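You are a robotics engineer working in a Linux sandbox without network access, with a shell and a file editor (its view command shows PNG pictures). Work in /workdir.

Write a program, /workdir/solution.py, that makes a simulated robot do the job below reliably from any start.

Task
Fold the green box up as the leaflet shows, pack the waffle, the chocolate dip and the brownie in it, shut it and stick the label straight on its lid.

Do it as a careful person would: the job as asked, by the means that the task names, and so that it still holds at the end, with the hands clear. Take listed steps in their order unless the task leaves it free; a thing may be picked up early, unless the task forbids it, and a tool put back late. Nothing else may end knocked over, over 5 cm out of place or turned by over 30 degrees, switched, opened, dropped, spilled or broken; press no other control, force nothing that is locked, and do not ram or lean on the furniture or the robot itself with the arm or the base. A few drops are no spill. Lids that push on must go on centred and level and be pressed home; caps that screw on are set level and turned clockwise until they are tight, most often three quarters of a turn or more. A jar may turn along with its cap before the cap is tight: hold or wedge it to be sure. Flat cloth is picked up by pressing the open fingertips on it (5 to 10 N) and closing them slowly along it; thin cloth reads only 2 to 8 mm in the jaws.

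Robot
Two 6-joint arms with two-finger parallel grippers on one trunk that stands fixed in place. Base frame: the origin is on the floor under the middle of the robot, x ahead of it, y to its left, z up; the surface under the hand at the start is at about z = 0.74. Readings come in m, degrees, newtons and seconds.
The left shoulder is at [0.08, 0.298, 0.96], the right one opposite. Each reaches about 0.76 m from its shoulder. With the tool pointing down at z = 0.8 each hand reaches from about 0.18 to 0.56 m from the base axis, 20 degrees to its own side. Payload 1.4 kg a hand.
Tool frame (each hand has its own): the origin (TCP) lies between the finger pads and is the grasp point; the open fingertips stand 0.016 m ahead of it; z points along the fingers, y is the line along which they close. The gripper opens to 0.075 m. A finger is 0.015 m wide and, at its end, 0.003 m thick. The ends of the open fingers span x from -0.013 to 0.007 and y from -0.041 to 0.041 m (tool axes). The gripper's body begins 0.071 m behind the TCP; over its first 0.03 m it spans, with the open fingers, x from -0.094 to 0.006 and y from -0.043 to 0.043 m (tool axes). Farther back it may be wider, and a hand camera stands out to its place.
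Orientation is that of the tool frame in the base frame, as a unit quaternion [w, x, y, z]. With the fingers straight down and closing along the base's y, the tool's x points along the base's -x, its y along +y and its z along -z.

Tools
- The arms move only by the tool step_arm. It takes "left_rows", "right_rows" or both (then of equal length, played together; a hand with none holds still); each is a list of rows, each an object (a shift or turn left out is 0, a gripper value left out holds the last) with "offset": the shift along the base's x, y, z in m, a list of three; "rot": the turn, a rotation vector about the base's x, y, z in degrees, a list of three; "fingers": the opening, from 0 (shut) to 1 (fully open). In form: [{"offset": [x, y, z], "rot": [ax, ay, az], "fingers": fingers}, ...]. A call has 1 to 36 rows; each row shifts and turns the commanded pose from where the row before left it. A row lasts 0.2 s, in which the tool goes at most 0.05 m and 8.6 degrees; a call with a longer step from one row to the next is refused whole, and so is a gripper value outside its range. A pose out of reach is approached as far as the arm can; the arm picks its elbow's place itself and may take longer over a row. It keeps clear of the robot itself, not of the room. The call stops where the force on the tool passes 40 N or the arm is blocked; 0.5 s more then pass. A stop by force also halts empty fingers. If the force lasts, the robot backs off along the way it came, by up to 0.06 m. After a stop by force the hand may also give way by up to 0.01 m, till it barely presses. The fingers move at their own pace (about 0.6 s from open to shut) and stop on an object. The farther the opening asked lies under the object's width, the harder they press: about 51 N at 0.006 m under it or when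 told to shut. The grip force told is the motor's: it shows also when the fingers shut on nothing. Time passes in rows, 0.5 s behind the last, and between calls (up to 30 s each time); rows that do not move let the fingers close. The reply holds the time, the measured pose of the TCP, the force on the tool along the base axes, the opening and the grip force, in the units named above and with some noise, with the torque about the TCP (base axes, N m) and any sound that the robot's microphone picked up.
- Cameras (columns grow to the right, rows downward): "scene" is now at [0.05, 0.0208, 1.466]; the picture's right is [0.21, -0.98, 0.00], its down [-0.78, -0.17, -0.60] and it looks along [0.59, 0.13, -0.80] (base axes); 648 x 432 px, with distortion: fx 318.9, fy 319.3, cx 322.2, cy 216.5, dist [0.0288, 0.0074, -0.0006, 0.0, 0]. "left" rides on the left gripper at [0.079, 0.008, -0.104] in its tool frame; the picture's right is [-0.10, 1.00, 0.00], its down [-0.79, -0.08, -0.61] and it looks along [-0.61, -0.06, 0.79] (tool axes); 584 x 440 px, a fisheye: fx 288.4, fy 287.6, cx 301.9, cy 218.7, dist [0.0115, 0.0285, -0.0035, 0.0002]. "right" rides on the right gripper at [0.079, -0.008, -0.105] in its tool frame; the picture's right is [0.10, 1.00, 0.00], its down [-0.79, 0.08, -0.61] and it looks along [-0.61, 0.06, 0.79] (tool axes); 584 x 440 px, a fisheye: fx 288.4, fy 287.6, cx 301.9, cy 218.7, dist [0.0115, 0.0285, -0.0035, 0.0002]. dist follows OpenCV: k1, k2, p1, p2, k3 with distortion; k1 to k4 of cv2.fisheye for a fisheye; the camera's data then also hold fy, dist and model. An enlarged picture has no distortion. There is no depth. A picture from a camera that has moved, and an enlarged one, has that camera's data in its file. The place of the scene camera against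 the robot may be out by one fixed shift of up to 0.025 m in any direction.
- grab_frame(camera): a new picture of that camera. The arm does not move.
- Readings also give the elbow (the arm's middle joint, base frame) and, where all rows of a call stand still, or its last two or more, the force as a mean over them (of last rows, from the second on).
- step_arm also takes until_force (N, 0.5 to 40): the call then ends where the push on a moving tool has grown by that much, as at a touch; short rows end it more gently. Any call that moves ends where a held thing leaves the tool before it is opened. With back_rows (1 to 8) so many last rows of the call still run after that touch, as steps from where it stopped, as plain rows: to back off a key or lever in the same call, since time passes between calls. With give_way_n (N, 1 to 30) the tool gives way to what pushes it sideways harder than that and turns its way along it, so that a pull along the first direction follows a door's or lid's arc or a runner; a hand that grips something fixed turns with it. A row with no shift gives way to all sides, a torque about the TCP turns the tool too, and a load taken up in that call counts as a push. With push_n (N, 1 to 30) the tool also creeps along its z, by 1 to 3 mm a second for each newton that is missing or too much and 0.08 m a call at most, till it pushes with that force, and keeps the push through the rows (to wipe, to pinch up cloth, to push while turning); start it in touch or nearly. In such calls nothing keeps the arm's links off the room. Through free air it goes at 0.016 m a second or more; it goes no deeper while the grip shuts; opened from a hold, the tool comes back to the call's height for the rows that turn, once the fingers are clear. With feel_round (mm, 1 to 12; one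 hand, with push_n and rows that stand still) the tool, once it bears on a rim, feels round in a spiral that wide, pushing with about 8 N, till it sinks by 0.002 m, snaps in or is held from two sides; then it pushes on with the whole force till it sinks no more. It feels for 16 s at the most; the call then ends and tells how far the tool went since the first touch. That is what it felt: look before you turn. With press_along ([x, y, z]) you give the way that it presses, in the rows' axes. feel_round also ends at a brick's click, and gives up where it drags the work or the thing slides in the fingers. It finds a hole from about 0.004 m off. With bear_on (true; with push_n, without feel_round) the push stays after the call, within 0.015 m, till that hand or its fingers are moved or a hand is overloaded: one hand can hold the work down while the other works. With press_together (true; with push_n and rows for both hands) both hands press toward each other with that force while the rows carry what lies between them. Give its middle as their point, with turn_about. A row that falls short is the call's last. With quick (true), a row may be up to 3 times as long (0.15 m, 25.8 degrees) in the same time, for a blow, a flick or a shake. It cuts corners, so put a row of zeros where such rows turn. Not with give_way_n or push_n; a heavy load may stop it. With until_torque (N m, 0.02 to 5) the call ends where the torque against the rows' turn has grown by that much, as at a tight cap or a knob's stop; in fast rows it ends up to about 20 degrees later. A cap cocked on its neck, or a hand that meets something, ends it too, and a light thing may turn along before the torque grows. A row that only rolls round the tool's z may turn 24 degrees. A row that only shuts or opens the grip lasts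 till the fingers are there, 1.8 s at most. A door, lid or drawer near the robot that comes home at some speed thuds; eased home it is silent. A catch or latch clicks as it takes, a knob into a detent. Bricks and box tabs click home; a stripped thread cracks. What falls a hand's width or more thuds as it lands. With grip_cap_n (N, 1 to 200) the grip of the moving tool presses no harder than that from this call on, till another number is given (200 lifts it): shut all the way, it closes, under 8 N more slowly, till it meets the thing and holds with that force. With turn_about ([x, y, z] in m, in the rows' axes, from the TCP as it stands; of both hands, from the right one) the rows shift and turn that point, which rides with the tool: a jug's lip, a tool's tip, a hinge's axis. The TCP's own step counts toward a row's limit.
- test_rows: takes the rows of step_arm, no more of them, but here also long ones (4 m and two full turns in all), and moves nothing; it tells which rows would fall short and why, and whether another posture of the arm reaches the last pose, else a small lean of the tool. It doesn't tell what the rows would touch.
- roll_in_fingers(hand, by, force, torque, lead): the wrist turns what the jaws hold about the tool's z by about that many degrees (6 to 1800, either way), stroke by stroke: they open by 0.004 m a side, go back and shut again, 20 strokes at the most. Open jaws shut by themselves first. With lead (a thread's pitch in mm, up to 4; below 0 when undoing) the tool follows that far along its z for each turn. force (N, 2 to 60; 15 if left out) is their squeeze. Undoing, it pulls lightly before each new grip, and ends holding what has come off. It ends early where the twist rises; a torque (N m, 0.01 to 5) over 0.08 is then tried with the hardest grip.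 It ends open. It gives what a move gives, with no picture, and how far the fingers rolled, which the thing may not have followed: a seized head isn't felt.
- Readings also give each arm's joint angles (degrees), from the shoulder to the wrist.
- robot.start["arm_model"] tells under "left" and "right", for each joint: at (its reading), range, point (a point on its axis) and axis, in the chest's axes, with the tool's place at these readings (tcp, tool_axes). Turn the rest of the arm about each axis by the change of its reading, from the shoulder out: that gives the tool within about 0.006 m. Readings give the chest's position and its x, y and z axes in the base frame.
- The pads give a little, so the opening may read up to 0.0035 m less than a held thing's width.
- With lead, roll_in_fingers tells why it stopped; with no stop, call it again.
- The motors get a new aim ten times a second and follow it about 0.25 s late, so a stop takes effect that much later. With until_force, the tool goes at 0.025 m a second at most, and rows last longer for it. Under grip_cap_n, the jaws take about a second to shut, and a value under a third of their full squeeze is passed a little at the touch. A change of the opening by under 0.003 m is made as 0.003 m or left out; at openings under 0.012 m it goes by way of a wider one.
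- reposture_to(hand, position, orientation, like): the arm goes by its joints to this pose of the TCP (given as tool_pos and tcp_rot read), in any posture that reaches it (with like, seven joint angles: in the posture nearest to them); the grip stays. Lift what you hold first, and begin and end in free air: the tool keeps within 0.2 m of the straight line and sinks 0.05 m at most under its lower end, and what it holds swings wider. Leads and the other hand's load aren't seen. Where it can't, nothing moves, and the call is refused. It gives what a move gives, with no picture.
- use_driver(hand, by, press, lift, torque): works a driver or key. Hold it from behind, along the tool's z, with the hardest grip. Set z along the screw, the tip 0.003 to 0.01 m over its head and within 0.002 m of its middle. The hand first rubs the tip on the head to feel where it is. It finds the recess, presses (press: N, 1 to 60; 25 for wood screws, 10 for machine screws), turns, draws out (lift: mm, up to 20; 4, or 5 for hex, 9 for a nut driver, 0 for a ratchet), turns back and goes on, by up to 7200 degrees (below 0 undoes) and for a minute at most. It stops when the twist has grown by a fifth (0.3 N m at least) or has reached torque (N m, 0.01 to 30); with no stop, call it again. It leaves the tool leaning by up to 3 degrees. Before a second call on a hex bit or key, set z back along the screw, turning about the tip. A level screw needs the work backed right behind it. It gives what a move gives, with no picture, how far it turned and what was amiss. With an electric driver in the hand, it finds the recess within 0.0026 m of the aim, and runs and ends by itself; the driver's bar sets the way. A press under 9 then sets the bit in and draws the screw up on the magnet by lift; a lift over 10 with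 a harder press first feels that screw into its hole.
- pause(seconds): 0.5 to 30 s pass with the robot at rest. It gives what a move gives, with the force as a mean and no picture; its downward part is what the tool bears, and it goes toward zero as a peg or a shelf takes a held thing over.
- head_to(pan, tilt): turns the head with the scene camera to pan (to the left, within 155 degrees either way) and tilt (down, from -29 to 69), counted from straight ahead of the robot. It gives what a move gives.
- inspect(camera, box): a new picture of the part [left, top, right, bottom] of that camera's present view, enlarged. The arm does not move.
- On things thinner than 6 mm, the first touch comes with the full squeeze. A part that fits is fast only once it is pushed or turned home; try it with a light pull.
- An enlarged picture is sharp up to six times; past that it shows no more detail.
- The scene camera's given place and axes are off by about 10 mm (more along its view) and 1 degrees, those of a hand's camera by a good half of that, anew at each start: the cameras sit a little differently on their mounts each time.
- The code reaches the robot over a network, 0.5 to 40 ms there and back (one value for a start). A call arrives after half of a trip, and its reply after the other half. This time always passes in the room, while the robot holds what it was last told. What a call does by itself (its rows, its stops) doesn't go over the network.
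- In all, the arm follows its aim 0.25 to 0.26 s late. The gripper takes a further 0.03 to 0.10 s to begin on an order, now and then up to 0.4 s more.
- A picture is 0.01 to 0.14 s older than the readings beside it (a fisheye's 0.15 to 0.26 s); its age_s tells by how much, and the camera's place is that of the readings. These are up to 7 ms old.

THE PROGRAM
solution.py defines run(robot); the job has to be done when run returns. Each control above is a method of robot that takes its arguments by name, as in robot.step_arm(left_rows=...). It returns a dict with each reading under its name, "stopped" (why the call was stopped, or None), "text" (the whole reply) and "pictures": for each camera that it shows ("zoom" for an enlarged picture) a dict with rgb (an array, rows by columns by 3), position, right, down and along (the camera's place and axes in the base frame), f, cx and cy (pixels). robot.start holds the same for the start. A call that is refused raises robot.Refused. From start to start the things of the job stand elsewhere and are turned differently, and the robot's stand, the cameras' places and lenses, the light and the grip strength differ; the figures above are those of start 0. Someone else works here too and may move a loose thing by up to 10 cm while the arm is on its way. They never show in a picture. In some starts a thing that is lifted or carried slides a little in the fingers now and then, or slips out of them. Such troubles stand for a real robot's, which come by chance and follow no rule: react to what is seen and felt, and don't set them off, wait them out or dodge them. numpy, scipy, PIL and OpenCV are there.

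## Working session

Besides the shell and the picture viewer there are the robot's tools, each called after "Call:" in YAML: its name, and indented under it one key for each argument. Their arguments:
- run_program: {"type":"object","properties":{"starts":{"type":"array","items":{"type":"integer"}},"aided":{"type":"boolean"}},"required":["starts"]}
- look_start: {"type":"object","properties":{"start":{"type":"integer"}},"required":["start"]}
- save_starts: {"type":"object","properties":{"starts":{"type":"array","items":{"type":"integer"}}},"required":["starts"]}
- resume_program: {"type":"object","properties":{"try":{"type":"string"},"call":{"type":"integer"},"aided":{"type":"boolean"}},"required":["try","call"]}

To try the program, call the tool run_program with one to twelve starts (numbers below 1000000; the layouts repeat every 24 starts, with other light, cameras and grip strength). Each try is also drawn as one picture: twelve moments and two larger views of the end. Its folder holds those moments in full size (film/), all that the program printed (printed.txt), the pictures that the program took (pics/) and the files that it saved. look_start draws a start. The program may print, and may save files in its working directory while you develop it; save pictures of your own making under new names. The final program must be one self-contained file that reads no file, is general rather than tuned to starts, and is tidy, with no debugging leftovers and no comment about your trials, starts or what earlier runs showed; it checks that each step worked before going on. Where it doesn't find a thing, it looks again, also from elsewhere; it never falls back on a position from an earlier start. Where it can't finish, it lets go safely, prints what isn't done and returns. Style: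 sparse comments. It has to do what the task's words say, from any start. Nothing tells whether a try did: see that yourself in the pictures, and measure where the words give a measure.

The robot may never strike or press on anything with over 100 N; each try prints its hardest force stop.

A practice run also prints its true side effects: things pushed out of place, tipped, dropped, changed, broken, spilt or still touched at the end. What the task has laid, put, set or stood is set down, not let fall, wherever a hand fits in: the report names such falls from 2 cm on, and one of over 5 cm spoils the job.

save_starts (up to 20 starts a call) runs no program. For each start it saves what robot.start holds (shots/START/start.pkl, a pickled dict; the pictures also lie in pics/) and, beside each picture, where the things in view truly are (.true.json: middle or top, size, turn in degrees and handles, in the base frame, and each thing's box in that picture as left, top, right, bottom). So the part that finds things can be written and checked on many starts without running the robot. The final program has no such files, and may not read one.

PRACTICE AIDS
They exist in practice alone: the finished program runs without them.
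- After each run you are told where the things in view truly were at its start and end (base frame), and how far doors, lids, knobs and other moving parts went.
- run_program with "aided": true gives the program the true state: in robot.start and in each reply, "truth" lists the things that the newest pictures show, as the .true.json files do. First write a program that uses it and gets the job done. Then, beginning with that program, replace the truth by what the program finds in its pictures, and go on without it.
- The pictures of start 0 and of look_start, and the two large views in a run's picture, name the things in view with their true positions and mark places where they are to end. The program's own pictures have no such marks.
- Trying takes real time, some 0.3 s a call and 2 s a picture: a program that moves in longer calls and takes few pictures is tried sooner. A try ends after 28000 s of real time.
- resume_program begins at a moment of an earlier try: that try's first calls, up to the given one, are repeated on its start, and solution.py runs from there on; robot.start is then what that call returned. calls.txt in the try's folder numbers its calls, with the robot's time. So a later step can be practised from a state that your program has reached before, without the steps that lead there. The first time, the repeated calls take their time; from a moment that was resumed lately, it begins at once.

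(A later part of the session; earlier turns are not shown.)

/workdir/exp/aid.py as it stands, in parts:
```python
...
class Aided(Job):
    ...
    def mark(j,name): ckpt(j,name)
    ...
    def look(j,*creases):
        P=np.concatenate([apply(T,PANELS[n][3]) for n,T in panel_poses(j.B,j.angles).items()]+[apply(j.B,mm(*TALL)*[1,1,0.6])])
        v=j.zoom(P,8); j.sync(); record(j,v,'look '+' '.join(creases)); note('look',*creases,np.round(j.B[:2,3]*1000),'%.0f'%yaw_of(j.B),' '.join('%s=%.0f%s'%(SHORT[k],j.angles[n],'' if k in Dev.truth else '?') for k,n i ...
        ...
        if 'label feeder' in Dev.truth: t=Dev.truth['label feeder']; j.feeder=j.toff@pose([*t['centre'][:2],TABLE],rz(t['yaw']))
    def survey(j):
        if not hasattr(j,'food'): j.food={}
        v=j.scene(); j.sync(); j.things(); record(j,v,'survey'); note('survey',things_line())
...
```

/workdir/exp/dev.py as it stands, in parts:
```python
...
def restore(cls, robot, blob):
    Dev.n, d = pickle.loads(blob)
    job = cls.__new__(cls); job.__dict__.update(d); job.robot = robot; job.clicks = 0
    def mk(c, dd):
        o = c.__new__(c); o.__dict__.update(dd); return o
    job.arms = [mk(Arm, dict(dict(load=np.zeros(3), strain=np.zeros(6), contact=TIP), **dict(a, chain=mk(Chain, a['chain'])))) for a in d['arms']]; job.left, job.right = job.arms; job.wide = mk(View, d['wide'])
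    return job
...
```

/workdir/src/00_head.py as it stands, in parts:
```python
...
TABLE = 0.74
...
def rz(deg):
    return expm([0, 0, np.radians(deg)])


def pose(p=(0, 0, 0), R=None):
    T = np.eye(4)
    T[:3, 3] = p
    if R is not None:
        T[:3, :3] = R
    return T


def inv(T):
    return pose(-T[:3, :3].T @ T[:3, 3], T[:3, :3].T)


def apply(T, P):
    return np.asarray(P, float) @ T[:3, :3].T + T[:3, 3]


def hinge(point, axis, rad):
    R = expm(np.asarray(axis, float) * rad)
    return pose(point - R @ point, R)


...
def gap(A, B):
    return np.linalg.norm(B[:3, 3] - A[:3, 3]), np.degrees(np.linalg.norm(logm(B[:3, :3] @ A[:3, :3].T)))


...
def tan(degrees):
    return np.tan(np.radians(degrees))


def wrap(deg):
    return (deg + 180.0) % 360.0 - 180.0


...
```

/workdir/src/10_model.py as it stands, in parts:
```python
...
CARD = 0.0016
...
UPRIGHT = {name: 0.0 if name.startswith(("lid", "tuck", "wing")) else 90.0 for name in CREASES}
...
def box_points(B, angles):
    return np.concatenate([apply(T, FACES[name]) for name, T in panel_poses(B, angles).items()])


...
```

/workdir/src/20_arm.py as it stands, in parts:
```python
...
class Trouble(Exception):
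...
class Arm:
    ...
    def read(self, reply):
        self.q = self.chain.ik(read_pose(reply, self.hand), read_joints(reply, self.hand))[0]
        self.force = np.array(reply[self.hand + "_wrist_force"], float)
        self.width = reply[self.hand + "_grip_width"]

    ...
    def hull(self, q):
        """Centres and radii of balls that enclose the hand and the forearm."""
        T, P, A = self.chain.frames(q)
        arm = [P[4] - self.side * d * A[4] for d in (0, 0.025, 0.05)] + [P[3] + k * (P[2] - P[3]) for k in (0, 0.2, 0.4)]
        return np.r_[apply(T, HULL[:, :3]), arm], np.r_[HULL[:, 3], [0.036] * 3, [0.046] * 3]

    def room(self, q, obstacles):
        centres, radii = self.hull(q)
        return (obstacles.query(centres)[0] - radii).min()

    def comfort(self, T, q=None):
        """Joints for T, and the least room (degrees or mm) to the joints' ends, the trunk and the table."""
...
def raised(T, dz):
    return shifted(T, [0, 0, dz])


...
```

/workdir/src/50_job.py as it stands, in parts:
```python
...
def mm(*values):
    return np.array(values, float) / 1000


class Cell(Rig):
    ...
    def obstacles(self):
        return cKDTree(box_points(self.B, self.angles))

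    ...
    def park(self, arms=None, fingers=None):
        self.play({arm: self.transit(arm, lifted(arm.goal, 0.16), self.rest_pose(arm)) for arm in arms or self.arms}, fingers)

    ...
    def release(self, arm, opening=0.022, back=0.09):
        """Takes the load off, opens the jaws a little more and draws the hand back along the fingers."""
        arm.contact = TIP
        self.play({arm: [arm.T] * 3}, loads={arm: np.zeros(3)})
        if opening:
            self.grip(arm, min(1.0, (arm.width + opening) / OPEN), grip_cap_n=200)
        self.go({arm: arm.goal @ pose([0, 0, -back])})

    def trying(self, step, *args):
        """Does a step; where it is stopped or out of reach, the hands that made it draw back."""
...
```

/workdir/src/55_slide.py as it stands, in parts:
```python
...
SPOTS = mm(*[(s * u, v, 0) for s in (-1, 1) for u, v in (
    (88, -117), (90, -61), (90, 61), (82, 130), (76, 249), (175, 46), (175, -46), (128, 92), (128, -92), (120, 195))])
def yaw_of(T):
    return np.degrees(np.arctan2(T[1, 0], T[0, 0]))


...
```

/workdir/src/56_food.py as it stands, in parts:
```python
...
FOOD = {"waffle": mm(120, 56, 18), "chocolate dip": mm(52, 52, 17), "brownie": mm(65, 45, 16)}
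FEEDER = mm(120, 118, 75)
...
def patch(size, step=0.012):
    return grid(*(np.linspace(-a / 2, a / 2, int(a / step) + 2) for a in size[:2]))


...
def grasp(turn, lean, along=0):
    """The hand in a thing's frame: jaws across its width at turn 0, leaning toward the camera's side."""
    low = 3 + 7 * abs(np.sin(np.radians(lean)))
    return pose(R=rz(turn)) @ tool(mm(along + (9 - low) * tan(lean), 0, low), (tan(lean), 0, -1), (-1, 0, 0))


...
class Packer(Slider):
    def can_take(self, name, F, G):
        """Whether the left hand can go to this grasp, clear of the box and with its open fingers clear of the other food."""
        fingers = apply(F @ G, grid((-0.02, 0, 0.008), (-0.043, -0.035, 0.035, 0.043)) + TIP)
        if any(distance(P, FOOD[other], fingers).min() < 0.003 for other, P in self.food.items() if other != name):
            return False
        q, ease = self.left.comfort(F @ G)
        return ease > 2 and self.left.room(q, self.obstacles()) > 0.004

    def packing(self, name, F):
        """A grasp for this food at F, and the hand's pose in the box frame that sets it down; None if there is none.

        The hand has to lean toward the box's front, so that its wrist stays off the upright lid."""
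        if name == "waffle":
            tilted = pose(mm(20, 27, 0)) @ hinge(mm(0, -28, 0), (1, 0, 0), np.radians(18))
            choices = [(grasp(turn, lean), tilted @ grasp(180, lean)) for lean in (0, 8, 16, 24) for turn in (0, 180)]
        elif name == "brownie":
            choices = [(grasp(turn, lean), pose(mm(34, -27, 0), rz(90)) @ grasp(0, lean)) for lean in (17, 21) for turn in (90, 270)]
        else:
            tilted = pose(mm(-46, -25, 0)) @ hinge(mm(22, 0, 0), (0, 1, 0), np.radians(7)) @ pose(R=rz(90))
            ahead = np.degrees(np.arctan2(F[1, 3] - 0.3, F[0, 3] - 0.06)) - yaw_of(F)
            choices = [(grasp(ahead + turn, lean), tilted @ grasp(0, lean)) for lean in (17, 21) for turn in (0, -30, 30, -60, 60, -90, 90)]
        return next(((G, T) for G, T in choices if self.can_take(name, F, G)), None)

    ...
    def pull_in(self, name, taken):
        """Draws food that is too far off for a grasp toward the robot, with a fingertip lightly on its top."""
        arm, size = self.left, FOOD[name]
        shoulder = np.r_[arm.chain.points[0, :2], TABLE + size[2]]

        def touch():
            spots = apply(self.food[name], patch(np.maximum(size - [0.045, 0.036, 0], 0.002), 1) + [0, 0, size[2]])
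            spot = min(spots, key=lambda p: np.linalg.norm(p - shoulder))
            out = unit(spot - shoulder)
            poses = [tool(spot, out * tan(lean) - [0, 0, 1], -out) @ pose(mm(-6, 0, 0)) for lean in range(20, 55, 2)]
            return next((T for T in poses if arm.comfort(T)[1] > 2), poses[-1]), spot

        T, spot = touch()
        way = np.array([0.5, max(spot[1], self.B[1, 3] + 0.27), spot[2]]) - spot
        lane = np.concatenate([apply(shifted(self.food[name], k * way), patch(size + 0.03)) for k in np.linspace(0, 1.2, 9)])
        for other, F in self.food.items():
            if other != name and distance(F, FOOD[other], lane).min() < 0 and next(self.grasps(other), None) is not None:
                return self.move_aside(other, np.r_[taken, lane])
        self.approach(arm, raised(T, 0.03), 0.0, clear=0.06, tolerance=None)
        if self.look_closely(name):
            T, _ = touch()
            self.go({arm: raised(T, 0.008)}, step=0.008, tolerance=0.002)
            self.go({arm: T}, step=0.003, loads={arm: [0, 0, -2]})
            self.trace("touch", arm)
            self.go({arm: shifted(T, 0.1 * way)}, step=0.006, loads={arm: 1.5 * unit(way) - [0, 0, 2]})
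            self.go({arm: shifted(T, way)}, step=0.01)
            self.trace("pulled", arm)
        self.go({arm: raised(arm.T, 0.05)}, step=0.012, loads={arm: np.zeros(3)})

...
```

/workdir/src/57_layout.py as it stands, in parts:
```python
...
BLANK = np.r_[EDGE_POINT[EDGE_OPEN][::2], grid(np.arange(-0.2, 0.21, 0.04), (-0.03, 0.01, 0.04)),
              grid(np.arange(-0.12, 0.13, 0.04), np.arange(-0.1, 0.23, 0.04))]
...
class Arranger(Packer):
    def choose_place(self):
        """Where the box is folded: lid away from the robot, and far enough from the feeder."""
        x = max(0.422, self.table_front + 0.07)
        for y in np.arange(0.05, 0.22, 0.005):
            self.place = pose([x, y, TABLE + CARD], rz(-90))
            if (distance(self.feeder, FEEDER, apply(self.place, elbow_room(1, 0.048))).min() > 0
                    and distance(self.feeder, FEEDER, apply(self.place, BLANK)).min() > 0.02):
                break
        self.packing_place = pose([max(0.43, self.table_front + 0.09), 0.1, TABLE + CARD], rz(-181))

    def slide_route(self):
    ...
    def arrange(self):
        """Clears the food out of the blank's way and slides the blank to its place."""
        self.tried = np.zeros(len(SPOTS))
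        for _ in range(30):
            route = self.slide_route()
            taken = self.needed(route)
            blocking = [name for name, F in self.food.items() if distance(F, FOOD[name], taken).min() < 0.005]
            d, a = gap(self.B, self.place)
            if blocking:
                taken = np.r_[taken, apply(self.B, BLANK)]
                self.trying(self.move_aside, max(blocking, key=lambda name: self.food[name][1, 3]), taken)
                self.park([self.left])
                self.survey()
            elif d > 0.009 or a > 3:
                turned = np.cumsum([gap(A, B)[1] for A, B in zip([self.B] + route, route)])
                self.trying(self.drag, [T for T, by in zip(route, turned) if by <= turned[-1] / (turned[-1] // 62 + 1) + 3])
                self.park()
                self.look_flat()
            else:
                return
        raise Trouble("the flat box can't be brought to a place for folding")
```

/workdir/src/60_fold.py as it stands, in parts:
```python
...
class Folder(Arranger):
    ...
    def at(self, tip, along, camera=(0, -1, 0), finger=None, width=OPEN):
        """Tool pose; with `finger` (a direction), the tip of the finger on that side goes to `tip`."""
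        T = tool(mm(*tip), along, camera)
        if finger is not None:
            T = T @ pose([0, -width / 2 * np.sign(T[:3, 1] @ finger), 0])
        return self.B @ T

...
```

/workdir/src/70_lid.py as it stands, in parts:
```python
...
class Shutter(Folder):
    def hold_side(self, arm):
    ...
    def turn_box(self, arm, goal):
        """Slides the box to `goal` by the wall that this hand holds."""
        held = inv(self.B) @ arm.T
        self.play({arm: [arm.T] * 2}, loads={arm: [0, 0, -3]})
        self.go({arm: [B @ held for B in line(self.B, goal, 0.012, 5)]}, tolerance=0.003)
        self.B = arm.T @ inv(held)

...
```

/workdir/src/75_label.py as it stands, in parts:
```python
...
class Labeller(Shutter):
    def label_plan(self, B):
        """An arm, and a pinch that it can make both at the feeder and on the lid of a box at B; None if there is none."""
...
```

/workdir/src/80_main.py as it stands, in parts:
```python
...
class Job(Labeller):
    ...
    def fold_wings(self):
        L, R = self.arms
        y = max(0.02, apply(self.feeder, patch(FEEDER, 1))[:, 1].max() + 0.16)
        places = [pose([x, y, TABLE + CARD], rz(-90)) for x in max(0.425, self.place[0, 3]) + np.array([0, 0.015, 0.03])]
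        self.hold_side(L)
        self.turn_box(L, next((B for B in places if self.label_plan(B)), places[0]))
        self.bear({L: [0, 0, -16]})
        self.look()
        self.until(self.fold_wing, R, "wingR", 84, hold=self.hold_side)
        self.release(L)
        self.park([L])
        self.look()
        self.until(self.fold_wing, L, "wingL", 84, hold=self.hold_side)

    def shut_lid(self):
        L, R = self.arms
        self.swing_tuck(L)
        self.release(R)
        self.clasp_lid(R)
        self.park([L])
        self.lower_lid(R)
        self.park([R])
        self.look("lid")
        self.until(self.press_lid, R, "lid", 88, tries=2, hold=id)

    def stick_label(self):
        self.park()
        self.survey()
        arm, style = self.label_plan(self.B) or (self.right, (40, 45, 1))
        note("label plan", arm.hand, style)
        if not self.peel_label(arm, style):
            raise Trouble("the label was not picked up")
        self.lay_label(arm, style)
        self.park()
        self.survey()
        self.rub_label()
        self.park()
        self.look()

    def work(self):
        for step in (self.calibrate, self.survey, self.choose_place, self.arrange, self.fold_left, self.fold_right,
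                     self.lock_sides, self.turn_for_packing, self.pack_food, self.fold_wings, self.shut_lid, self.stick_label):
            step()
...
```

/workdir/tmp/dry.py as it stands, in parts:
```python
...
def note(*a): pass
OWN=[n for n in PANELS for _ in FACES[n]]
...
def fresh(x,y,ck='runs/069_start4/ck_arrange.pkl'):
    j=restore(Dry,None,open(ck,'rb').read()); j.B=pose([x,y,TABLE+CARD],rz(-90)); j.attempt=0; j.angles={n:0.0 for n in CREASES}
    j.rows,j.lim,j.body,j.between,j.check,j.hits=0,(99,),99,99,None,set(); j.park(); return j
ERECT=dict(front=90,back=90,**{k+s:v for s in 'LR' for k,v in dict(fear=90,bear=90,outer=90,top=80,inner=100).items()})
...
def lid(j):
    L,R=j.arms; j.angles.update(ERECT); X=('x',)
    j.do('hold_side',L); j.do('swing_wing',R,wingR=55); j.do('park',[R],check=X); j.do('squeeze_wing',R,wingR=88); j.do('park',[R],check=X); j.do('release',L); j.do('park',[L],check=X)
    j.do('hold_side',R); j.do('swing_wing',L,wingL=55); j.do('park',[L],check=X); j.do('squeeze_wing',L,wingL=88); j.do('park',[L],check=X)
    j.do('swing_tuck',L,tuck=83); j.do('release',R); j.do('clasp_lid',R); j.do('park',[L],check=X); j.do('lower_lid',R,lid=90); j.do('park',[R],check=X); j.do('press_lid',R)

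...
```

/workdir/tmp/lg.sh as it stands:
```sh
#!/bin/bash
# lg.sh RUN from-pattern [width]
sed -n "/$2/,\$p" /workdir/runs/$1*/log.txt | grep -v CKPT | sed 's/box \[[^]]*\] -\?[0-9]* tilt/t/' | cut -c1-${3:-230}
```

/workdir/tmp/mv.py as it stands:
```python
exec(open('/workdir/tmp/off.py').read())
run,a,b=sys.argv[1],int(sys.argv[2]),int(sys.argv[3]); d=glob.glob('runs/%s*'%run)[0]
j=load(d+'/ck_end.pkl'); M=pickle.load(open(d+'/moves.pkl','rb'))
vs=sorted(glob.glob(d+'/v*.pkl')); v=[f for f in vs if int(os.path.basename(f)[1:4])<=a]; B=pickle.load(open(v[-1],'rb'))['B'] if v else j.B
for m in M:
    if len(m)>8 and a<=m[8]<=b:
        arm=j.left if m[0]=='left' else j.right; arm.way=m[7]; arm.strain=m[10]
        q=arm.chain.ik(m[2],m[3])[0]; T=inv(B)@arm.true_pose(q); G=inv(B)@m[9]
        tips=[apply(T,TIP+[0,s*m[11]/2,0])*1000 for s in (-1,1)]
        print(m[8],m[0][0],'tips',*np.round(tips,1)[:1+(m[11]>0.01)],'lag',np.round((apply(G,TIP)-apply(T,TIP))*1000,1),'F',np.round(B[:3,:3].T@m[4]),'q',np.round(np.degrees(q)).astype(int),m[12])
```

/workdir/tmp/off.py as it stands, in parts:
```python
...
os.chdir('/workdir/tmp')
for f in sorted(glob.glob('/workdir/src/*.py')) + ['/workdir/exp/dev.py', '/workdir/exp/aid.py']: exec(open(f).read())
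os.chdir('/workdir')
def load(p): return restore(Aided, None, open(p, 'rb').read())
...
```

```bash
cd /workdir; tmp/lg.sh 077 "== shut_lid" 330 | grep -v "^\[[0-9]*\] route" | sed -E 's/ (fe|be|o|t|i)[LR]=[0-9]+\??//g' | head -70
```

```text
[520] == shut_lid
[527] pinched t 0 | F=90 B=90 lid=-1 wL=84 wR=87 l tip [-50.5  63.6 218.3] err [-0.5  0.4 -6.1] F [-1. -4.  0.] w2
[529] swung t 0 | F=90 lid=3 tuck=82 wL=84 wR=87 l tip [-50.9  23.9 191.5] err [-0.9 -1.9 -1.4] F [ 2. -1.  6.] w2
[538] handed t 0 | B=90 lid=4 tuck=84 wL=84 wR=87 r tip [ 20.1  37.9 190.6] err [ 0.1 -4.6  1.3] F [-2.  0.  4.] w53
[539] before t 0 | B=90 lid=5 tuck=96 wL=84 wR=87 r tip [ 20.4  36.2 180.3] err [ 0.4 -6.4  2. ] F [-1.  1.  4.] w53
[542] clasped [-0.3  1.7 -4.3] t 0 | B=90 lid=4 tuck=106 wL=84 wR=87 r tip [ 20.8  39.7 174.7] err [ 0.8 -2.9 -3.5] F [ 1. -5.  2.] w53
[543] before t 0 | B=90 lid=4 tuck=119 wL=84 wR=87 r tip [ 21.   43.2 166.2] err [ 1.   0.5 -1.1] F [-1. -1.  5.] w53
[543] clasped [-0.3  1.7 -4.3] t 0 | B=90 lid=4 tuck=119 wL=84 wR=87 r tip [ 21.   43.2 166.2] err [ 1.   0.5 -1.1] F [-1. -1.  5.] w53
[544] before t 0 | B=90 lid=3 tuck=123 wL=84 wR=87 r tip [ 21.4  44.  162.9] err [ 1.4  1.7 -2.4] F [-1.  2.  3.] w44
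[544] clasped [-0.3  1.7 -4.3] t 0 | B=90 lid=3 tuck=123 wL=84 wR=87 r tip [ 21.4  44.  162.9] err [ 1.4  1.7 -2.4] F [-1.  2.  3.] w44
[545] before t 0 | B=90 lid=2 tuck=128 wL=84 wR=87 r tip [ 20.8  45.7 163.4] err [0.8 0.4 0.1] F [ 3. -7.  2.] w34
[545] clasped [-0.3  1.7 -4.3] t 0 | B=90 lid=2 tuck=128 wL=84 wR=87 r tip [ 20.8  45.7 163.4] err [0.8 0.4 0.1] F [ 3. -7.  2.] w34
[547] lid 15 t 0 | F=90 B=91 lid=16 tuck=136 wL=84 wR=87 r tip [ 22.7  19.2 146.3] err [  2.7  -3.3 -10.1] F [-2.  4.  4.] w34
[548] lid 30 t 0 | F=90 B=91 lid=34 tuck=134 wL=87 wR=87 r tip [ 24.5  -5.1 131.2] err [  4.5  -6.2 -12. ] F [-2.  3.  2.] w34
[549] lid 45 t 0 | F=90 B=91 lid=50 tuck=134 wL=88 wR=88 r tip [ 26.5 -21.7 112.5] err [  6.5  -5.4 -12.5] F [2. 0. 4.] w34
[550] lid 64 t 0 | F=90 B=91 lid=70 tuck=134 wL=89 wR=89 r tip [ 27.4 -31.9  85.3] err [  7.4  -1.3 -11.1] F [-0.  1.  2.] w34
[551] roll 69 t 0 | F=90 B=91 lid=71 tuck=117 wL=89 wR=89 r tip [ 20.7 -43.1  84.9] err [ 0.7 -1.5 -4.9] F [-2.  0.  0.] w40
[552] roll 72 t 0 | F=89 B=91 lid=73 tuck=102 wL=89 wR=89 r tip [ 20.5 -51.1  84.3] err [ 0.5 -0.9 -4.3] F [-1.  1. -0.] w47
[553] roll 77 t 0 | F=89 B=91 lid=79 tuck=99 wL=89 wR=89 r tip [ 20.8 -53.9  82.7] err [ 0.8  3.5 -6.2] F [-0. -2.  2.] w50
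[554] roll 88 t 0 | F=89 B=91 lid=83 tuck=96 wL=89 wR=89 r tip [ 19.9 -53.   79.2] err [-0.1  2.4  5.7] F [ 3. -4. 10.] w39
[558] look lid [425.  28.] -92 F=89? B=91? lid=80? tuck=98? wL=89 wR=89?
[564] pressed t 0 | F=89 B=91 lid=83 tuck=96 wL=89 wR=89 r tip [ 29.8 -38.1  78.7] err [-0.2 -1.4 10.7] F [ 1. -1. 18.] w0
[568] look lid [425.  28.] -92 F=89? B=91? lid=80? tuck=98? wL=89 wR=89?
[571] pressed t 0 | F=89 B=91 lid=83 tuck=96 wL=89 wR=89 r tip [ 31.1 -37.8  78.2] err [ 1.1 -1.1 10.2] F [ 2. -0. 21.] w0
[575] look lid [426.  28.] -91 F=89? B=91? lid=80? tuck=98? wL=89 wR=89?
[575] TROUBLE the box's lid panel stays at 80 degrees ['                     ~~~~~~~~~~~~~~~^^', '    self.until(self.press_lid, R, "lid", 88, tries=2, hold=id)', '  File "solution.py", line 1725, in until']
[576] end t 0 | wL=89 
```

```bash
cd /workdir && cat > tmp/food.py <<'E'
exec(open('/workdir/tmp/off.py').read())
for f in sorted(glob.glob('runs/%s*/v*.pkl'%sys.argv[1])):
    d=pickle.load(open(f,'rb'))
    if d['call']<int(sys.argv[2]): continue
    B=inv(d['toff'])@d['B']; t=d['truth']
    print(d['call'],d['tag'],np.round(B[:2,3]*1000),round(yaw_of(B)),[(k[0],np.round(apply(inv(B),t[k]['centre'])*1000).tolist(),round(wrap(t[k]['yaw']-yaw_of(B))),t[k]['tilt']) for k in FOOD if k in t])
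E
python3 tmp/food.py 075 388 | cut -c1-220; python3 tmp/mv.py 075 452 462 | cut -c1-200
```

```text
390 survey [436.  93.] 177 [('w', [-29.0, 29.0, 10.0], -179, 0), ('c', [77.0, -253.0, 6.0], 168, 0), ('b', [-50.0, -158.0, 6.0], -120, 0)]
391 survey [436.  93.] 177 [('w', [-29.0, 29.0, 10.0], -179, 0), ('c', [77.0, -253.0, 6.0], 168, 0), ('b', [-50.0, -158.0, 6.0], -120, 0)]
393 close chocolate dip [436.  93.] 177 [('w', [-29.0, 29.0, 10.0], -179, 0), ('c', [77.0, -253.0, 6.0], 168, 0), ('b', [-50.0, -158.0, 6.0], -120, 0)]
418 survey [436.  93.] 177 [('w', [-29.0, 29.0, 10.0], -179, 0), ('c', [44.0, -29.0, 9.0], 68, 0), ('b', [-50.0, -158.0, 6.0], -120, 0)]
419 survey [436.  93.] 177 [('w', [-29.0, 29.0, 10.0], -179, 0), ('c', [44.0, -29.0, 9.0], 68, 0), ('b', [-50.0, -158.0, 6.0], -120, 0)]
421 close brownie [436.  93.] 177 [('w', [-29.0, 29.0, 10.0], -179, 0), ('c', [44.0, -29.0, 9.0], 68, 0), ('b', [-50.0, -158.0, 6.0], -120, 0)]
444 survey [436.  93.] 177 [('w', [-29.0, 29.0, 10.0], -179, 0), ('c', [44.0, -29.0, 9.0], 68, 0), ('b', [-36.0, -28.0, 9.0], 180, 0)]
453 look  [436.  93.] 177 [('w', [-29.0, 29.0, 10.0], -179, 0), ('c', [43.0, -29.0, 9.0], 68, 0), ('b', [-36.0, -28.0, 9.0], 180, 0)]
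461 look  [429.  16.] -91 [('w', [-33.0, 16.0, 10.0], 174, 0), ('c', [44.0, -34.0, 10.0], 61, 0), ('b', [-48.0, -38.0, 10.0], -180, 0)]
473 look wingR [430.  17.] -91 [('w', [-33.0, 16.0, 10.0], 174, 0), ('c', [43.0, -34.0, 10.0], 62, 0), ('b', [-48.0, -37.0, 9.0], 180, 0)]
485 look wingR [430.  18.] -91 [('w', [-32.0, 15.0, 10.0], 174, 0), ('c', [44.0, -34.0, 10.0], 62, 0), ('b', [-47.0, -38.0, 9.0], 180, 0)]
490 look  [430.  18.] -91 [('w', [-32.0, 16.0, 10.0], 174, 0), ('c', [44.0, -33.0, 9.0], 61, 0), ('b', [-47.0, -37.0, 9.0], 180, 0)]
496 look  [431.  22.] -90 [('w', [-32.0, 16.0, 10.0], 174, 0), ('c', [45.0, -34.0, 9.0], 60, 0), ('b', [-46.0, -37.0, 9.0], -180, 0)]
509 look wingL [430.  22.] -90 [('w', [-32.0, 15.0, 10.0], 174, 0), ('c', [44.0, -34.0, 9.0], 61, 0), ('b', [-47.0, -38.0, 9.0], -180, 0)]
520 look wingL [431.  22.] -90 [('w', [-32.0, 16.0, 10.0], 174, 0), ('c', [45.0, -34.0, 9.0], 61, 0), ('b', [-46.0, -38.0, 9.0], -180, 0)]
554 look lid [483.  41.] -82 [('w', [-33.0, 14.0, 10.0], 175, 0), ('c', [47.0, -34.0, 9.0], 61, 0), ('b', [-48.0, -37.0, 9.0], -180, 0)]
565 look lid [482.  41.] -82 [('w', [-32.0, 14.0, 7.0], 174, 0), ('c', [47.0, -34.0, 9.0], 61, 0), ('b', [-48.0, -37.0, 9.0], -180, 0)]
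572 look lid [482.  41.] -83 [('w', [-32.0, 14.0, 7.0], 175, 0), ('c', [47.0, -34.0, 9.0], 62, 0), ('b', [-47.0, -37.0, 9.0], 180, 0)]
452 l tips [-94.5 -21.6  44.1] lag [-0.9 -0.3  1. ] F [-2. -1. 20.] q [ 12  57  66  49  48 -80] 
454 l tips [-95.1 -21.9  45. ] lag [ 0.5  0.4 -0.8] F [-1. -1.  1.] q [ 12  56  66  49  47 -80] 
455 l tips [ 28.6 -15.7  47.2] lag [ 4.9 -3.9 -3. ] F [-2. -1.  1.] q [ 36  19 136 -14 111  24] tL=88 iL=93
456 l tips [ 28.7 -17.3  47.1] lag [ 4.6 -2.4 -2.9] F [-1.  1.  0.] q [ 36  19 136 -14 112  26] 
457 l tips [ 28.4 -17.1  47.5] lag [ 4.9 -2.5 -3.3] F [-0. -0.  1.] q [ 36  19 135 -13 112  26] 
458 l tips [ 29.4 -17.4  47.2] lag [ 3.9 -2.3 -3. ] F [-4.  3.  1.] q [ 36  19 136 -14 112  26] 
459 l tips [ 29. -17.  47.] lag [ 4.3 -2.7 -2.8] F [ 2. -1.  8.] q [ 36  20 135 -13 112  26] 
460 l tips [ 31.  -15.9  45.7] lag [ 2.3 -3.8 -1.5] F [-2.  1. 18.] q [ 36  20 136 -13 112  26] 
462 r tips [-78.4 241.3 159.9] [-44.6 241.2 161. ] lag [-1.7 -4.1  2.6] F [1. 0. 1.] q [  4  36  80  58  37 -79] 
```

```bash
cd /workdir && cat > tmp/t9.py <<'E'
exec(open('/workdir/tmp/dry.py').read())
for x,y in ((.425,.02),(.455,.02),(.425,.11),(.455,.11),(.44,.16),(.425,-.03)):
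    j=fresh(x,y); L,R=j.arms; j.angles.update(ERECT); tree=j.obstacles(); out=[]
    tilted = pose(mm(-20, 27, 0)) @ hinge(mm(0, -28, 0), (1, 0, 0), np.radians(18))
    tw=[('w%d'%l,tilted@grasp(0,l)) for l in (0,8,16)]
    tb=[('b%d'%l,pose(mm(-34, -27, 0), rz(90)) @ grasp(0, l)) for l in (17,21)]
    td=[('d%d'%l,pose(mm(46, -25, 0)) @ hinge(mm(-22, 0, 0), (0, -1, 0), np.radians(7)) @ pose(R=rz(90))@grasp(0,l)) for l in (17,21)]
    for n,T in tw+tb+td:
        r=[]
        for dz in (0,.05,.1):
            q,e=L.comfort(raised(j.B@T,dz)); c,rad=L.hull(q); d,i=tree.query(c); d=(d-rad)*1000; d[10:18]=99
            r.append((round(e),round(d.min()),int(d.argmin()),OWN[i[d.argmin()]]))
        out.append('%s ease %d room %s'%(n,min(a[0] for a in r),min(r,key=lambda a:a[1])[1:]))
    print(x,y,' | '.join(out))
E
python3 tmp/t9.py
```

```text
0.425 0.02 w0 ease 38 room (-8, 20, 'tuck') | w8 ease 46 room (-7, 20, 'tuck') | w16 ease 48 room (-7, 20, 'tuck') | b17 ease 42 room (-7, 20, 'tuck') | b21 ease 46 room (7, 20, 'tuck') | d17 ease 41 room (-3, 20, 'tuck') | d21 ease 46 room (11, 20, 'tuck')
0.455 0.02 w0 ease 34 room (-10, 20, 'tuck') | w8 ease 43 room (-9, 20, 'tuck') | w16 ease 51 room (-9, 20, 'tuck') | b17 ease 40 room (-9, 20, 'tuck') | b21 ease 45 room (5, 20, 'tuck') | d17 ease 38 room (-6, 20, 'tuck') | d21 ease 43 room (9, 20, 'tuck')
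0.425 0.11 w0 ease 45 room (-16, 20, 'tuck') | w8 ease 39 room (-15, 20, 'tuck') | w16 ease 34 room (-15, 20, 'tuck') | b17 ease 35 room (-15, 20, 'tuck') | b21 ease 31 room (-1, 20, 'tuck') | d17 ease 43 room (-12, 20, 'tuck') | d21 ease 39 room (3, 20, 'tuck')
0.455 0.11 w0 ease 45 room (-17, 20, 'tuck') | w8 ease 47 room (-17, 20, 'tuck') | w16 ease 42 room (-17, 20, 'tuck') | b17 ease 43 room (-17, 20, 'tuck') | b21 ease 38 room (-2, 20, 'tuck') | d17 ease 46 room (-13, 20, 'tuck') | d21 ease 46 room (2, 20, 'tuck')
0.44 0.16 w0 ease 41 room (-21, 20, 'tuck') | w8 ease 37 room (-20, 20, 'tuck') | w16 ease 33 room (-20, 20, 'tuck') | b17 ease 34 room (-20, 20, 'tuck') | b21 ease 29 room (-5, 20, 'tuck') | d17 ease 40 room (-17, 20, 'tuck') | d21 ease 35 room (-2, 20, 'tuck')
0.425 -0.03 w0 ease 30 room (-4, 20, 'tuck') | w8 ease 40 room (-2, 20, 'tuck') | w16 ease 50 room (-2, 20, 'tuck') | b17 ease 37 room (-3, 20, 'tuck') | b21 ease 42 room (12, 20, 'tuck') | d17 ease 34 room (1, 20, 'tuck') | d21 ease 40 room (16, 20, 'tuck')
```

```bash
cd /workdir && cat > tmp/t9.py <<'E'
exec(open('/workdir/tmp/dry.py').read())
for x,y,yaw in [(x,y,yaw) for x,y in ((.47,-.02),(.47,.03),(.47,.11),(.5,.05)) for yaw in (-75,-65,-55,-45)]:
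    j=fresh(x,y); j.B=pose([x,y,TABLE+CARD],rz(yaw)); L,R=j.arms; j.angles.update(ERECT); tree=j.obstacles(); out=[]
    tilted = pose(mm(-14, 27, 0)) @ hinge(mm(0, -28, 0), (1, 0, 0), np.radians(18))
    tw=[('w%d'%l,tilted@grasp(0,l)) for l in (0,16)]
    tb=[('b%d'%l,pose(mm(-34, -24, 0), rz(90)) @ grasp(0, l)) for l in (17,21)]
    td=[('d%d'%l,pose(mm(46, -22, 0)) @ hinge(mm(-22, 0, 0), (0, -1, 0), np.radians(7)) @ pose(R=rz(90))@grasp(0,l)) for l in (17,21)]
    for n,T in tw+tb+td:
        r=[]
        for dz in (0,.05,.1):
            q,e=L.comfort(raised(j.B@T,dz)); c,rad=L.hull(q); d,i=tree.query(c); d=(d-rad)*1000; d[10:18]=99
            r.append((round(e),round(d.min()),int(d.argmin()),OWN[i[d.argmin()]]))
        out.append('%s e%d r%d/%d'%(n,min(a[0] for a in r),*min(r,key=lambda a:a[1])[1:3]))
    h=[round(a.comfort(j.at((a.side * 99.5, -22, 45), (0, tan(42), -1)))[1]) for a in j.arms]
    print(x,y,yaw,' | '.join(out),'hold',h)
E
python3 tmp/t9.py
```

```text
0.47 -0.02 -75 w0 e-5 r12/20 | w16 e42 r11/20 | b17 e28 r7/20 | b21 e32 r22/20 | d17 e11 r10/20 | d21 e20 r25/20 hold [36, 27]
0.47 -0.02 -65 w0 e-18 r22/5 | w16 e39 r22/5 | b17 e24 r19/1 | b21 e27 r25/4 | d17 e-1 r17/1 | d21 e9 r26/1 hold [37, 32]
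0.47 -0.02 -55 w0 e-26 r22/5 | w16 e36 r21/5 | b17 e19 r19/1 | b21 e20 r25/4 | d17 e-19 r17/1 | d21 e-11 r25/1 hold [34, 38]
0.47 -0.02 -45 w0 e-28 r20/5 | w16 e31 r20/5 | b17 e13 r18/1 | b21 e13 r26/4 | d17 e-21 r16/1 | d21 e-21 r24/1 hold [23, 45]
0.47 0.03 -75 w0 e25 r6/20 | w16 e49 r6/20 | b17 e35 r1/20 | b21 e39 r16/20 | d17 e32 r5/20 | d21 e37 r20/20 hold [26, 34]
0.47 0.03 -65 w0 e19 r21/20 | w16 e48 r18/20 | b17 e31 r14/20 | b21 e35 r23/4 | d17 e28 r18/1 | d21 e31 r26/1 hold [31, 38]
0.47 0.03 -55 w0 e12 r21/5 | w16 e45 r21/5 | b17 e27 r19/1 | b21 e29 r24/4 | d17 e23 r17/1 | d21 e25 r25/1 hold [35, 43]
0.47 0.03 -45 w0 e-1 r20/5 | w16 e41 r21/5 | b17 e22 r18/1 | b21 e23 r24/4 | d17 e16 r16/1 | d21 e17 r25/1 hold [29, 51]
0.47 0.11 -75 w0 e37 r-4/20 | w16 e47 r-4/20 | b17 e42 r-8/20 | b21 e44 r7/20 | d17 e42 r-4/20 | d21 e46 r11/20 hold [14, 49]
0.47 0.11 -65 w0 e33 r10/20 | w16 e48 r8/20 | b17 e40 r4/20 | b21 e43 r18/20 | d17 e39 r8/20 | d21 e43 r23/20 hold [16, 52]
0.47 0.11 -55 w0 e28 r22/5 | w16 e49 r21/20 | b17 e36 r17/20 | b21 e39 r21/4 | d17 e35 r18/1 | d21 e38 r26/5 hold [22, 56]
0.47 0.11 -45 w0 e23 r21/5 | w16 e50 r22/5 | b17 e32 r20/1 | b21 e33 r22/4 | d17 e31 r17/1 | d21 e33 r26/5 hold [30, 60]
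0.5 0.05 -75 w0 e21 r1/20 | w16 e47 r1/20 | b17 e33 r-3/20 | b21 e39 r12/20 | d17 e28 r0/20 | d21 e34 r15/20 hold [29, 45]
0.5 0.05 -65 w0 e13 r15/20 | w16 e46 r13/20 | b17 e30 r9/20 | b21 e34 r23/4 | d17 e22 r13/20 | d21 e28 r26/1 hold [33, 49]
0.5 0.05 -55 w0 e-2 r21/5 | w16 e44 r22/5 | b17 e26 r20/1 | b21 e29 r23/4 | d17 e14 r17/1 | d21 e19 r26/1 hold [36, 55]
0.5 0.05 -45 w0 e-28 r20/5 | w16 e40 r21/5 | b17 e21 r19/1 | b21 e22 r24/4 | d17 e4 r17/1 | d21 e7 r25/1 hold [34, 60]
```

```bash
cd /workdir
python3 - <<'E'
def sub(p,a,b):
    s=open(p).read(); assert s.count(a)==1,(p,a,s.count(a)); open(p,'w').write(s.replace(a,b))
f='src/56_food.py'
sub(f,'pose(mm(20, 27, 0))','pose(mm(-10, 27, 0))')
sub(f,'tilted @ grasp(180, lean)) for lean in (0, 8, 16, 24)','tilted @ grasp(0, lean)) for lean in (12, 20, 4)')
sub(f,'mm(34, -27, 0)','mm(-36, -24, 0)')
sub(f,'pose(mm(-46, -25, 0)) @ hinge(mm(22, 0, 0), (0, 1, 0), np.radians(7))','pose(mm(44, -23, 0)) @ hinge(mm(-22, 0, 0), (0, -1, 0), np.radians(7))')
sub(f,'return ease > 2 and self.left.room(q, self.obstacles()) > 0.004','return ease > 2 and min(self.left.room(q, box) for box in (self.obstacles(), self.open_box)) > 0.004')
sub(f,'self.B[1, 3] + 0.27','self.place[1, 3] + 0.27')
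f='src/57_layout.py'
sub(f,'''        self.packing_place = pose([max(0.43, self.table_front + 0.09), 0.1, TABLE + CARD], rz(-181))
''','''        y = max(0.02, apply(self.feeder, patch(FEEDER, 1))[:, 1].max() + 0.16)
        places = [pose([max(0.438, x) + dx, y, TABLE + CARD], rz(-90)) for dx in (0, 0.015, -0.012, 0.03)]
        self.last_place = next((B for B in places if self.label_plan(B)), places[0])
        self.packing_place = pose([min(self.last_place[0, 3] + 0.035, 0.485), y + 0.01, TABLE + CARD], rz(-66 + 110 * (y - 0.02)))
        self.open_box = cKDTree(box_points(self.packing_place, UPRIGHT))
        note("places", *(np.round(B[:2, 3] * 1000) for B in (self.place, self.packing_place, self.last_place)))
''')
sub(f,'"""Where the box is folded: lid away from the robot, and far enough from the feeder."""','"""Where the box is folded, packed and shut: lid away from the robot, and far enough from the feeder."""')
sub(f,'''            d, a = gap(self.B, self.place)
            if blocking:
                taken = np.r_[taken, apply(self.B, BLANK)]
                self.trying(self.move_aside, max(blocking, key=lambda name: self.food[name][1, 3]), taken)
                self.park([self.left])
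                self.survey()
            elif d > 0.009 or a > 3:''','''            d, a = gap(self.B, self.place)
            placed = d < 0.009 and a < 3
            if placed and not blocking:
                blocking = [name for name, F in self.food.items() if not self.packing(name, F) and moves[name] < 3]
            if blocking:
                name = max(blocking, key=lambda name: self.food[name][1, 3])
                moves[name] += 1
                self.trying(self.move_aside, name, np.r_[taken, apply(self.B, BLANK)])
                self.park([self.left])
                self.survey()
            elif not placed:''')
sub(f,'self.tried = np.zeros(len(SPOTS))','self.tried, moves = np.zeros(len(SPOTS)), dict.fromkeys(FOOD, 0)')
sub(f,'"""Clears the food out of the blank\'s way and slides the blank to its place."""','"""Slides the blank to its place, with the food out of its way and where it can be picked up later."""')
f='src/80_main.py'
sub(f,'''        y = max(0.02, apply(self.feeder, patch(FEEDER, 1))[:, 1].max() + 0.16)
        places = [pose([x, y, TABLE + CARD], rz(-90)) for x in max(0.425, self.place[0, 3]) + np.array([0, 0.015, 0.03])]
        self.hold_side(L)
        self.turn_box(L, next((B for B in places if self.label_plan(B)), places[0]))
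''','''        self.hold_side(L)
        self.turn_box(L, self.last_place)
''')
s=open(f).read(); a=s.index('    def shut_lid'); b=s.index('    def stick_label')
s=s[:a]+'''    def shut_lid(self):
        L, R = self.arms
        for _ in range(3):
            self.hold_side(R)
            if self.trying(self.swing_tuck, L):
                self.release(R)
                if self.trying(self.clasp_lid, R):
                    break
                self.park([R])
                self.release(L, back=0.04)
            self.park([L])
            self.look("lid", "tuck")
        else:
            raise Trouble("the tuck flap is not folded in")
        self.park([L])
        self.mark("clasped")
        self.trying(self.lower_lid, R)
        self.park([R])
        self.look("lid", "tuck")
        for _ in range(3):
            self.trying(self.press_lid, R)
            self.park([R])
            self.look("lid")
            if self.angles["lid"] > 87:
                return
        raise Trouble("the lid is not shut")

'''+s[b:]
open(f,'w').write(s)
sub('exp/aid.py',"def survey(j):\n","def survey(j):\n")
E
cat > tmp/t9.py <<'E'
exec(open('/workdir/tmp/dry.py').read())
import time
for run in ('074_start2','074_start6','074_start13','074_start0'):
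    j=restore(Dry,None,open('runs/%s/ck_arrange.pkl'%run,'rb').read()); t=time.time(); j.choose_place()
    print(run,*(np.round(B[:2,3]*1000) for B in (j.place,j.packing_place,j.last_place)),yaw_of(j.packing_place),time.time()-t,{n:(np.round(F[:2,3]*1000).tolist(),j.packing(n,F) is not None) for n,F in j.food.items()})
    p=j.label_plan(j.last_place); print(p and (p[0].hand,p[1]))
j=fresh(.438,.02); j.angles.update(ERECT); j.insist=lambda *a: True; lid(j)
E
python3 tmp/t9.py
```

```text
074_start2 [422.  50.] [473.  30.] [438.  20.] -66.0 3.066570520401001 {'waffle': ([736.0, 218.0], False), 'chocolate dip': ([369.0, 349.0], True), 'brownie': ([618.0, 249.0], True)}
('right', (35, -30, -1))
074_start6 [422. 120.] [473.  33.] [438.  23.] -65.63632580746253 1.3222506046295166 {'waffle': ([484.0, 476.0], True), 'chocolate dip': ([337.0, 428.0], True), 'brownie': ([274.0, 527.0], True)}
('left', (60, -75, 1))
074_start13 [430.  65.] [473.  30.] [438.  20.] -66.0 2.341932535171509 {'waffle': ([526.0, 431.0], True), 'chocolate dip': ([423.0, 383.0], True), 'brownie': ([733.0, 361.0], False)}
('right', (35, -30, -1))
074_start0 [422.  85.] [473.  30.] [438.  20.] -66.0 2.2616915702819824 {'waffle': ([459.0, 431.0], True), 'chocolate dip': ([312.0, 575.0], True), 'brownie': ([329.0, 400.0], True)}
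('left', (42, -30, 1))
  hold_side            rows  25 lim (8, 'l', 4, np.float64(0.0)) body 52 arms 99 hull (45, 'l', 4, 'front')  
  swing_wing           rows  72 lim (8, 'r', 4, np.float64(0.0)) body 93 arms 43 hull (41, 'r', 1, 'tuck')  
  park                 rows  12 lim (8, 'r', 4, np.float64(0.0)) body 58 arms 99 hull (99,)  
  squeeze_wing         rows  56 lim (8, 'r', 4, np.float64(0.0)) body 95 arms 99 hull (14, 'r', 0, 'tuck')  
  park                 rows  19 lim (8, 'r', 4, np.float64(0.0)) body 89 arms 99 hull (99,)  
  release              rows   9 lim (38, 'l', 3, np.float64(0.0)) body 33 arms 99 hull (48, 'l', 4, 'front')  
  park                 rows  12 lim (8, 'l', 4, np.float64(0.0)) body 31 arms 99 hull (99,)  
  hold_side            rows  26 lim (8, 'r', 4, np.float64(0.0)) body 51 arms 99 hull (26, 'r', 1, 'wingR')  
  swing_wing           rows  73 lim (8, 'l', 4, np.float64(0.0)) body 82 arms 43 hull (44, 'l', 0, 'tuck')  
  park                 rows  12 lim (8, 'l', 4, np.float64(0.0)) body 63 arms 99 hull (99,)  
  squeeze_wing         rows  57 lim (8, 'l', 4, np.float64(0.0)) body 99 arms 99 hull (13, 'l', 1, 'tuck')  
  park                 rows  19 lim (8, 'l', 4, np.float64(0.0)) body 96 arms 99 hull (99,)  
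  swing_tuck           rows  56 lim (0, 'l', 4, np.float64(6.6)) body 66 arms 89 hull (44, 'l', 4, 'wingL')  
  release              rows   9 lim (45, 'r', 3, np.float64(0.0)) body 32 arms 88 hull (19, 'r', 1, 'tuck')  
  clasp_lid            rows  48 lim (2, 'r', 4, np.float64(0.0)) body 39 arms 63 hull (44, 'l', 4, 'wingL')  
  park                 rows  25 lim (7, 'l', 3, np.float64(0.0)) body -3 arms 99 hull (99,)  
  lower_lid            rows  41 lim (24, 'r', 4, np.float64(0.0)) body 57 arms 99 hull (11, 'r', 4, 'tuck')  
  park                 rows  18 lim (8, 'r', 4, np.float64(0.0)) body 59 arms 99 hull (99,)  
  press_lid            rows  35 lim (8, 'r', 4, np.float64(0.0)) body 66 arms 99 hull (75, 'r', 4, 'topR')  
```

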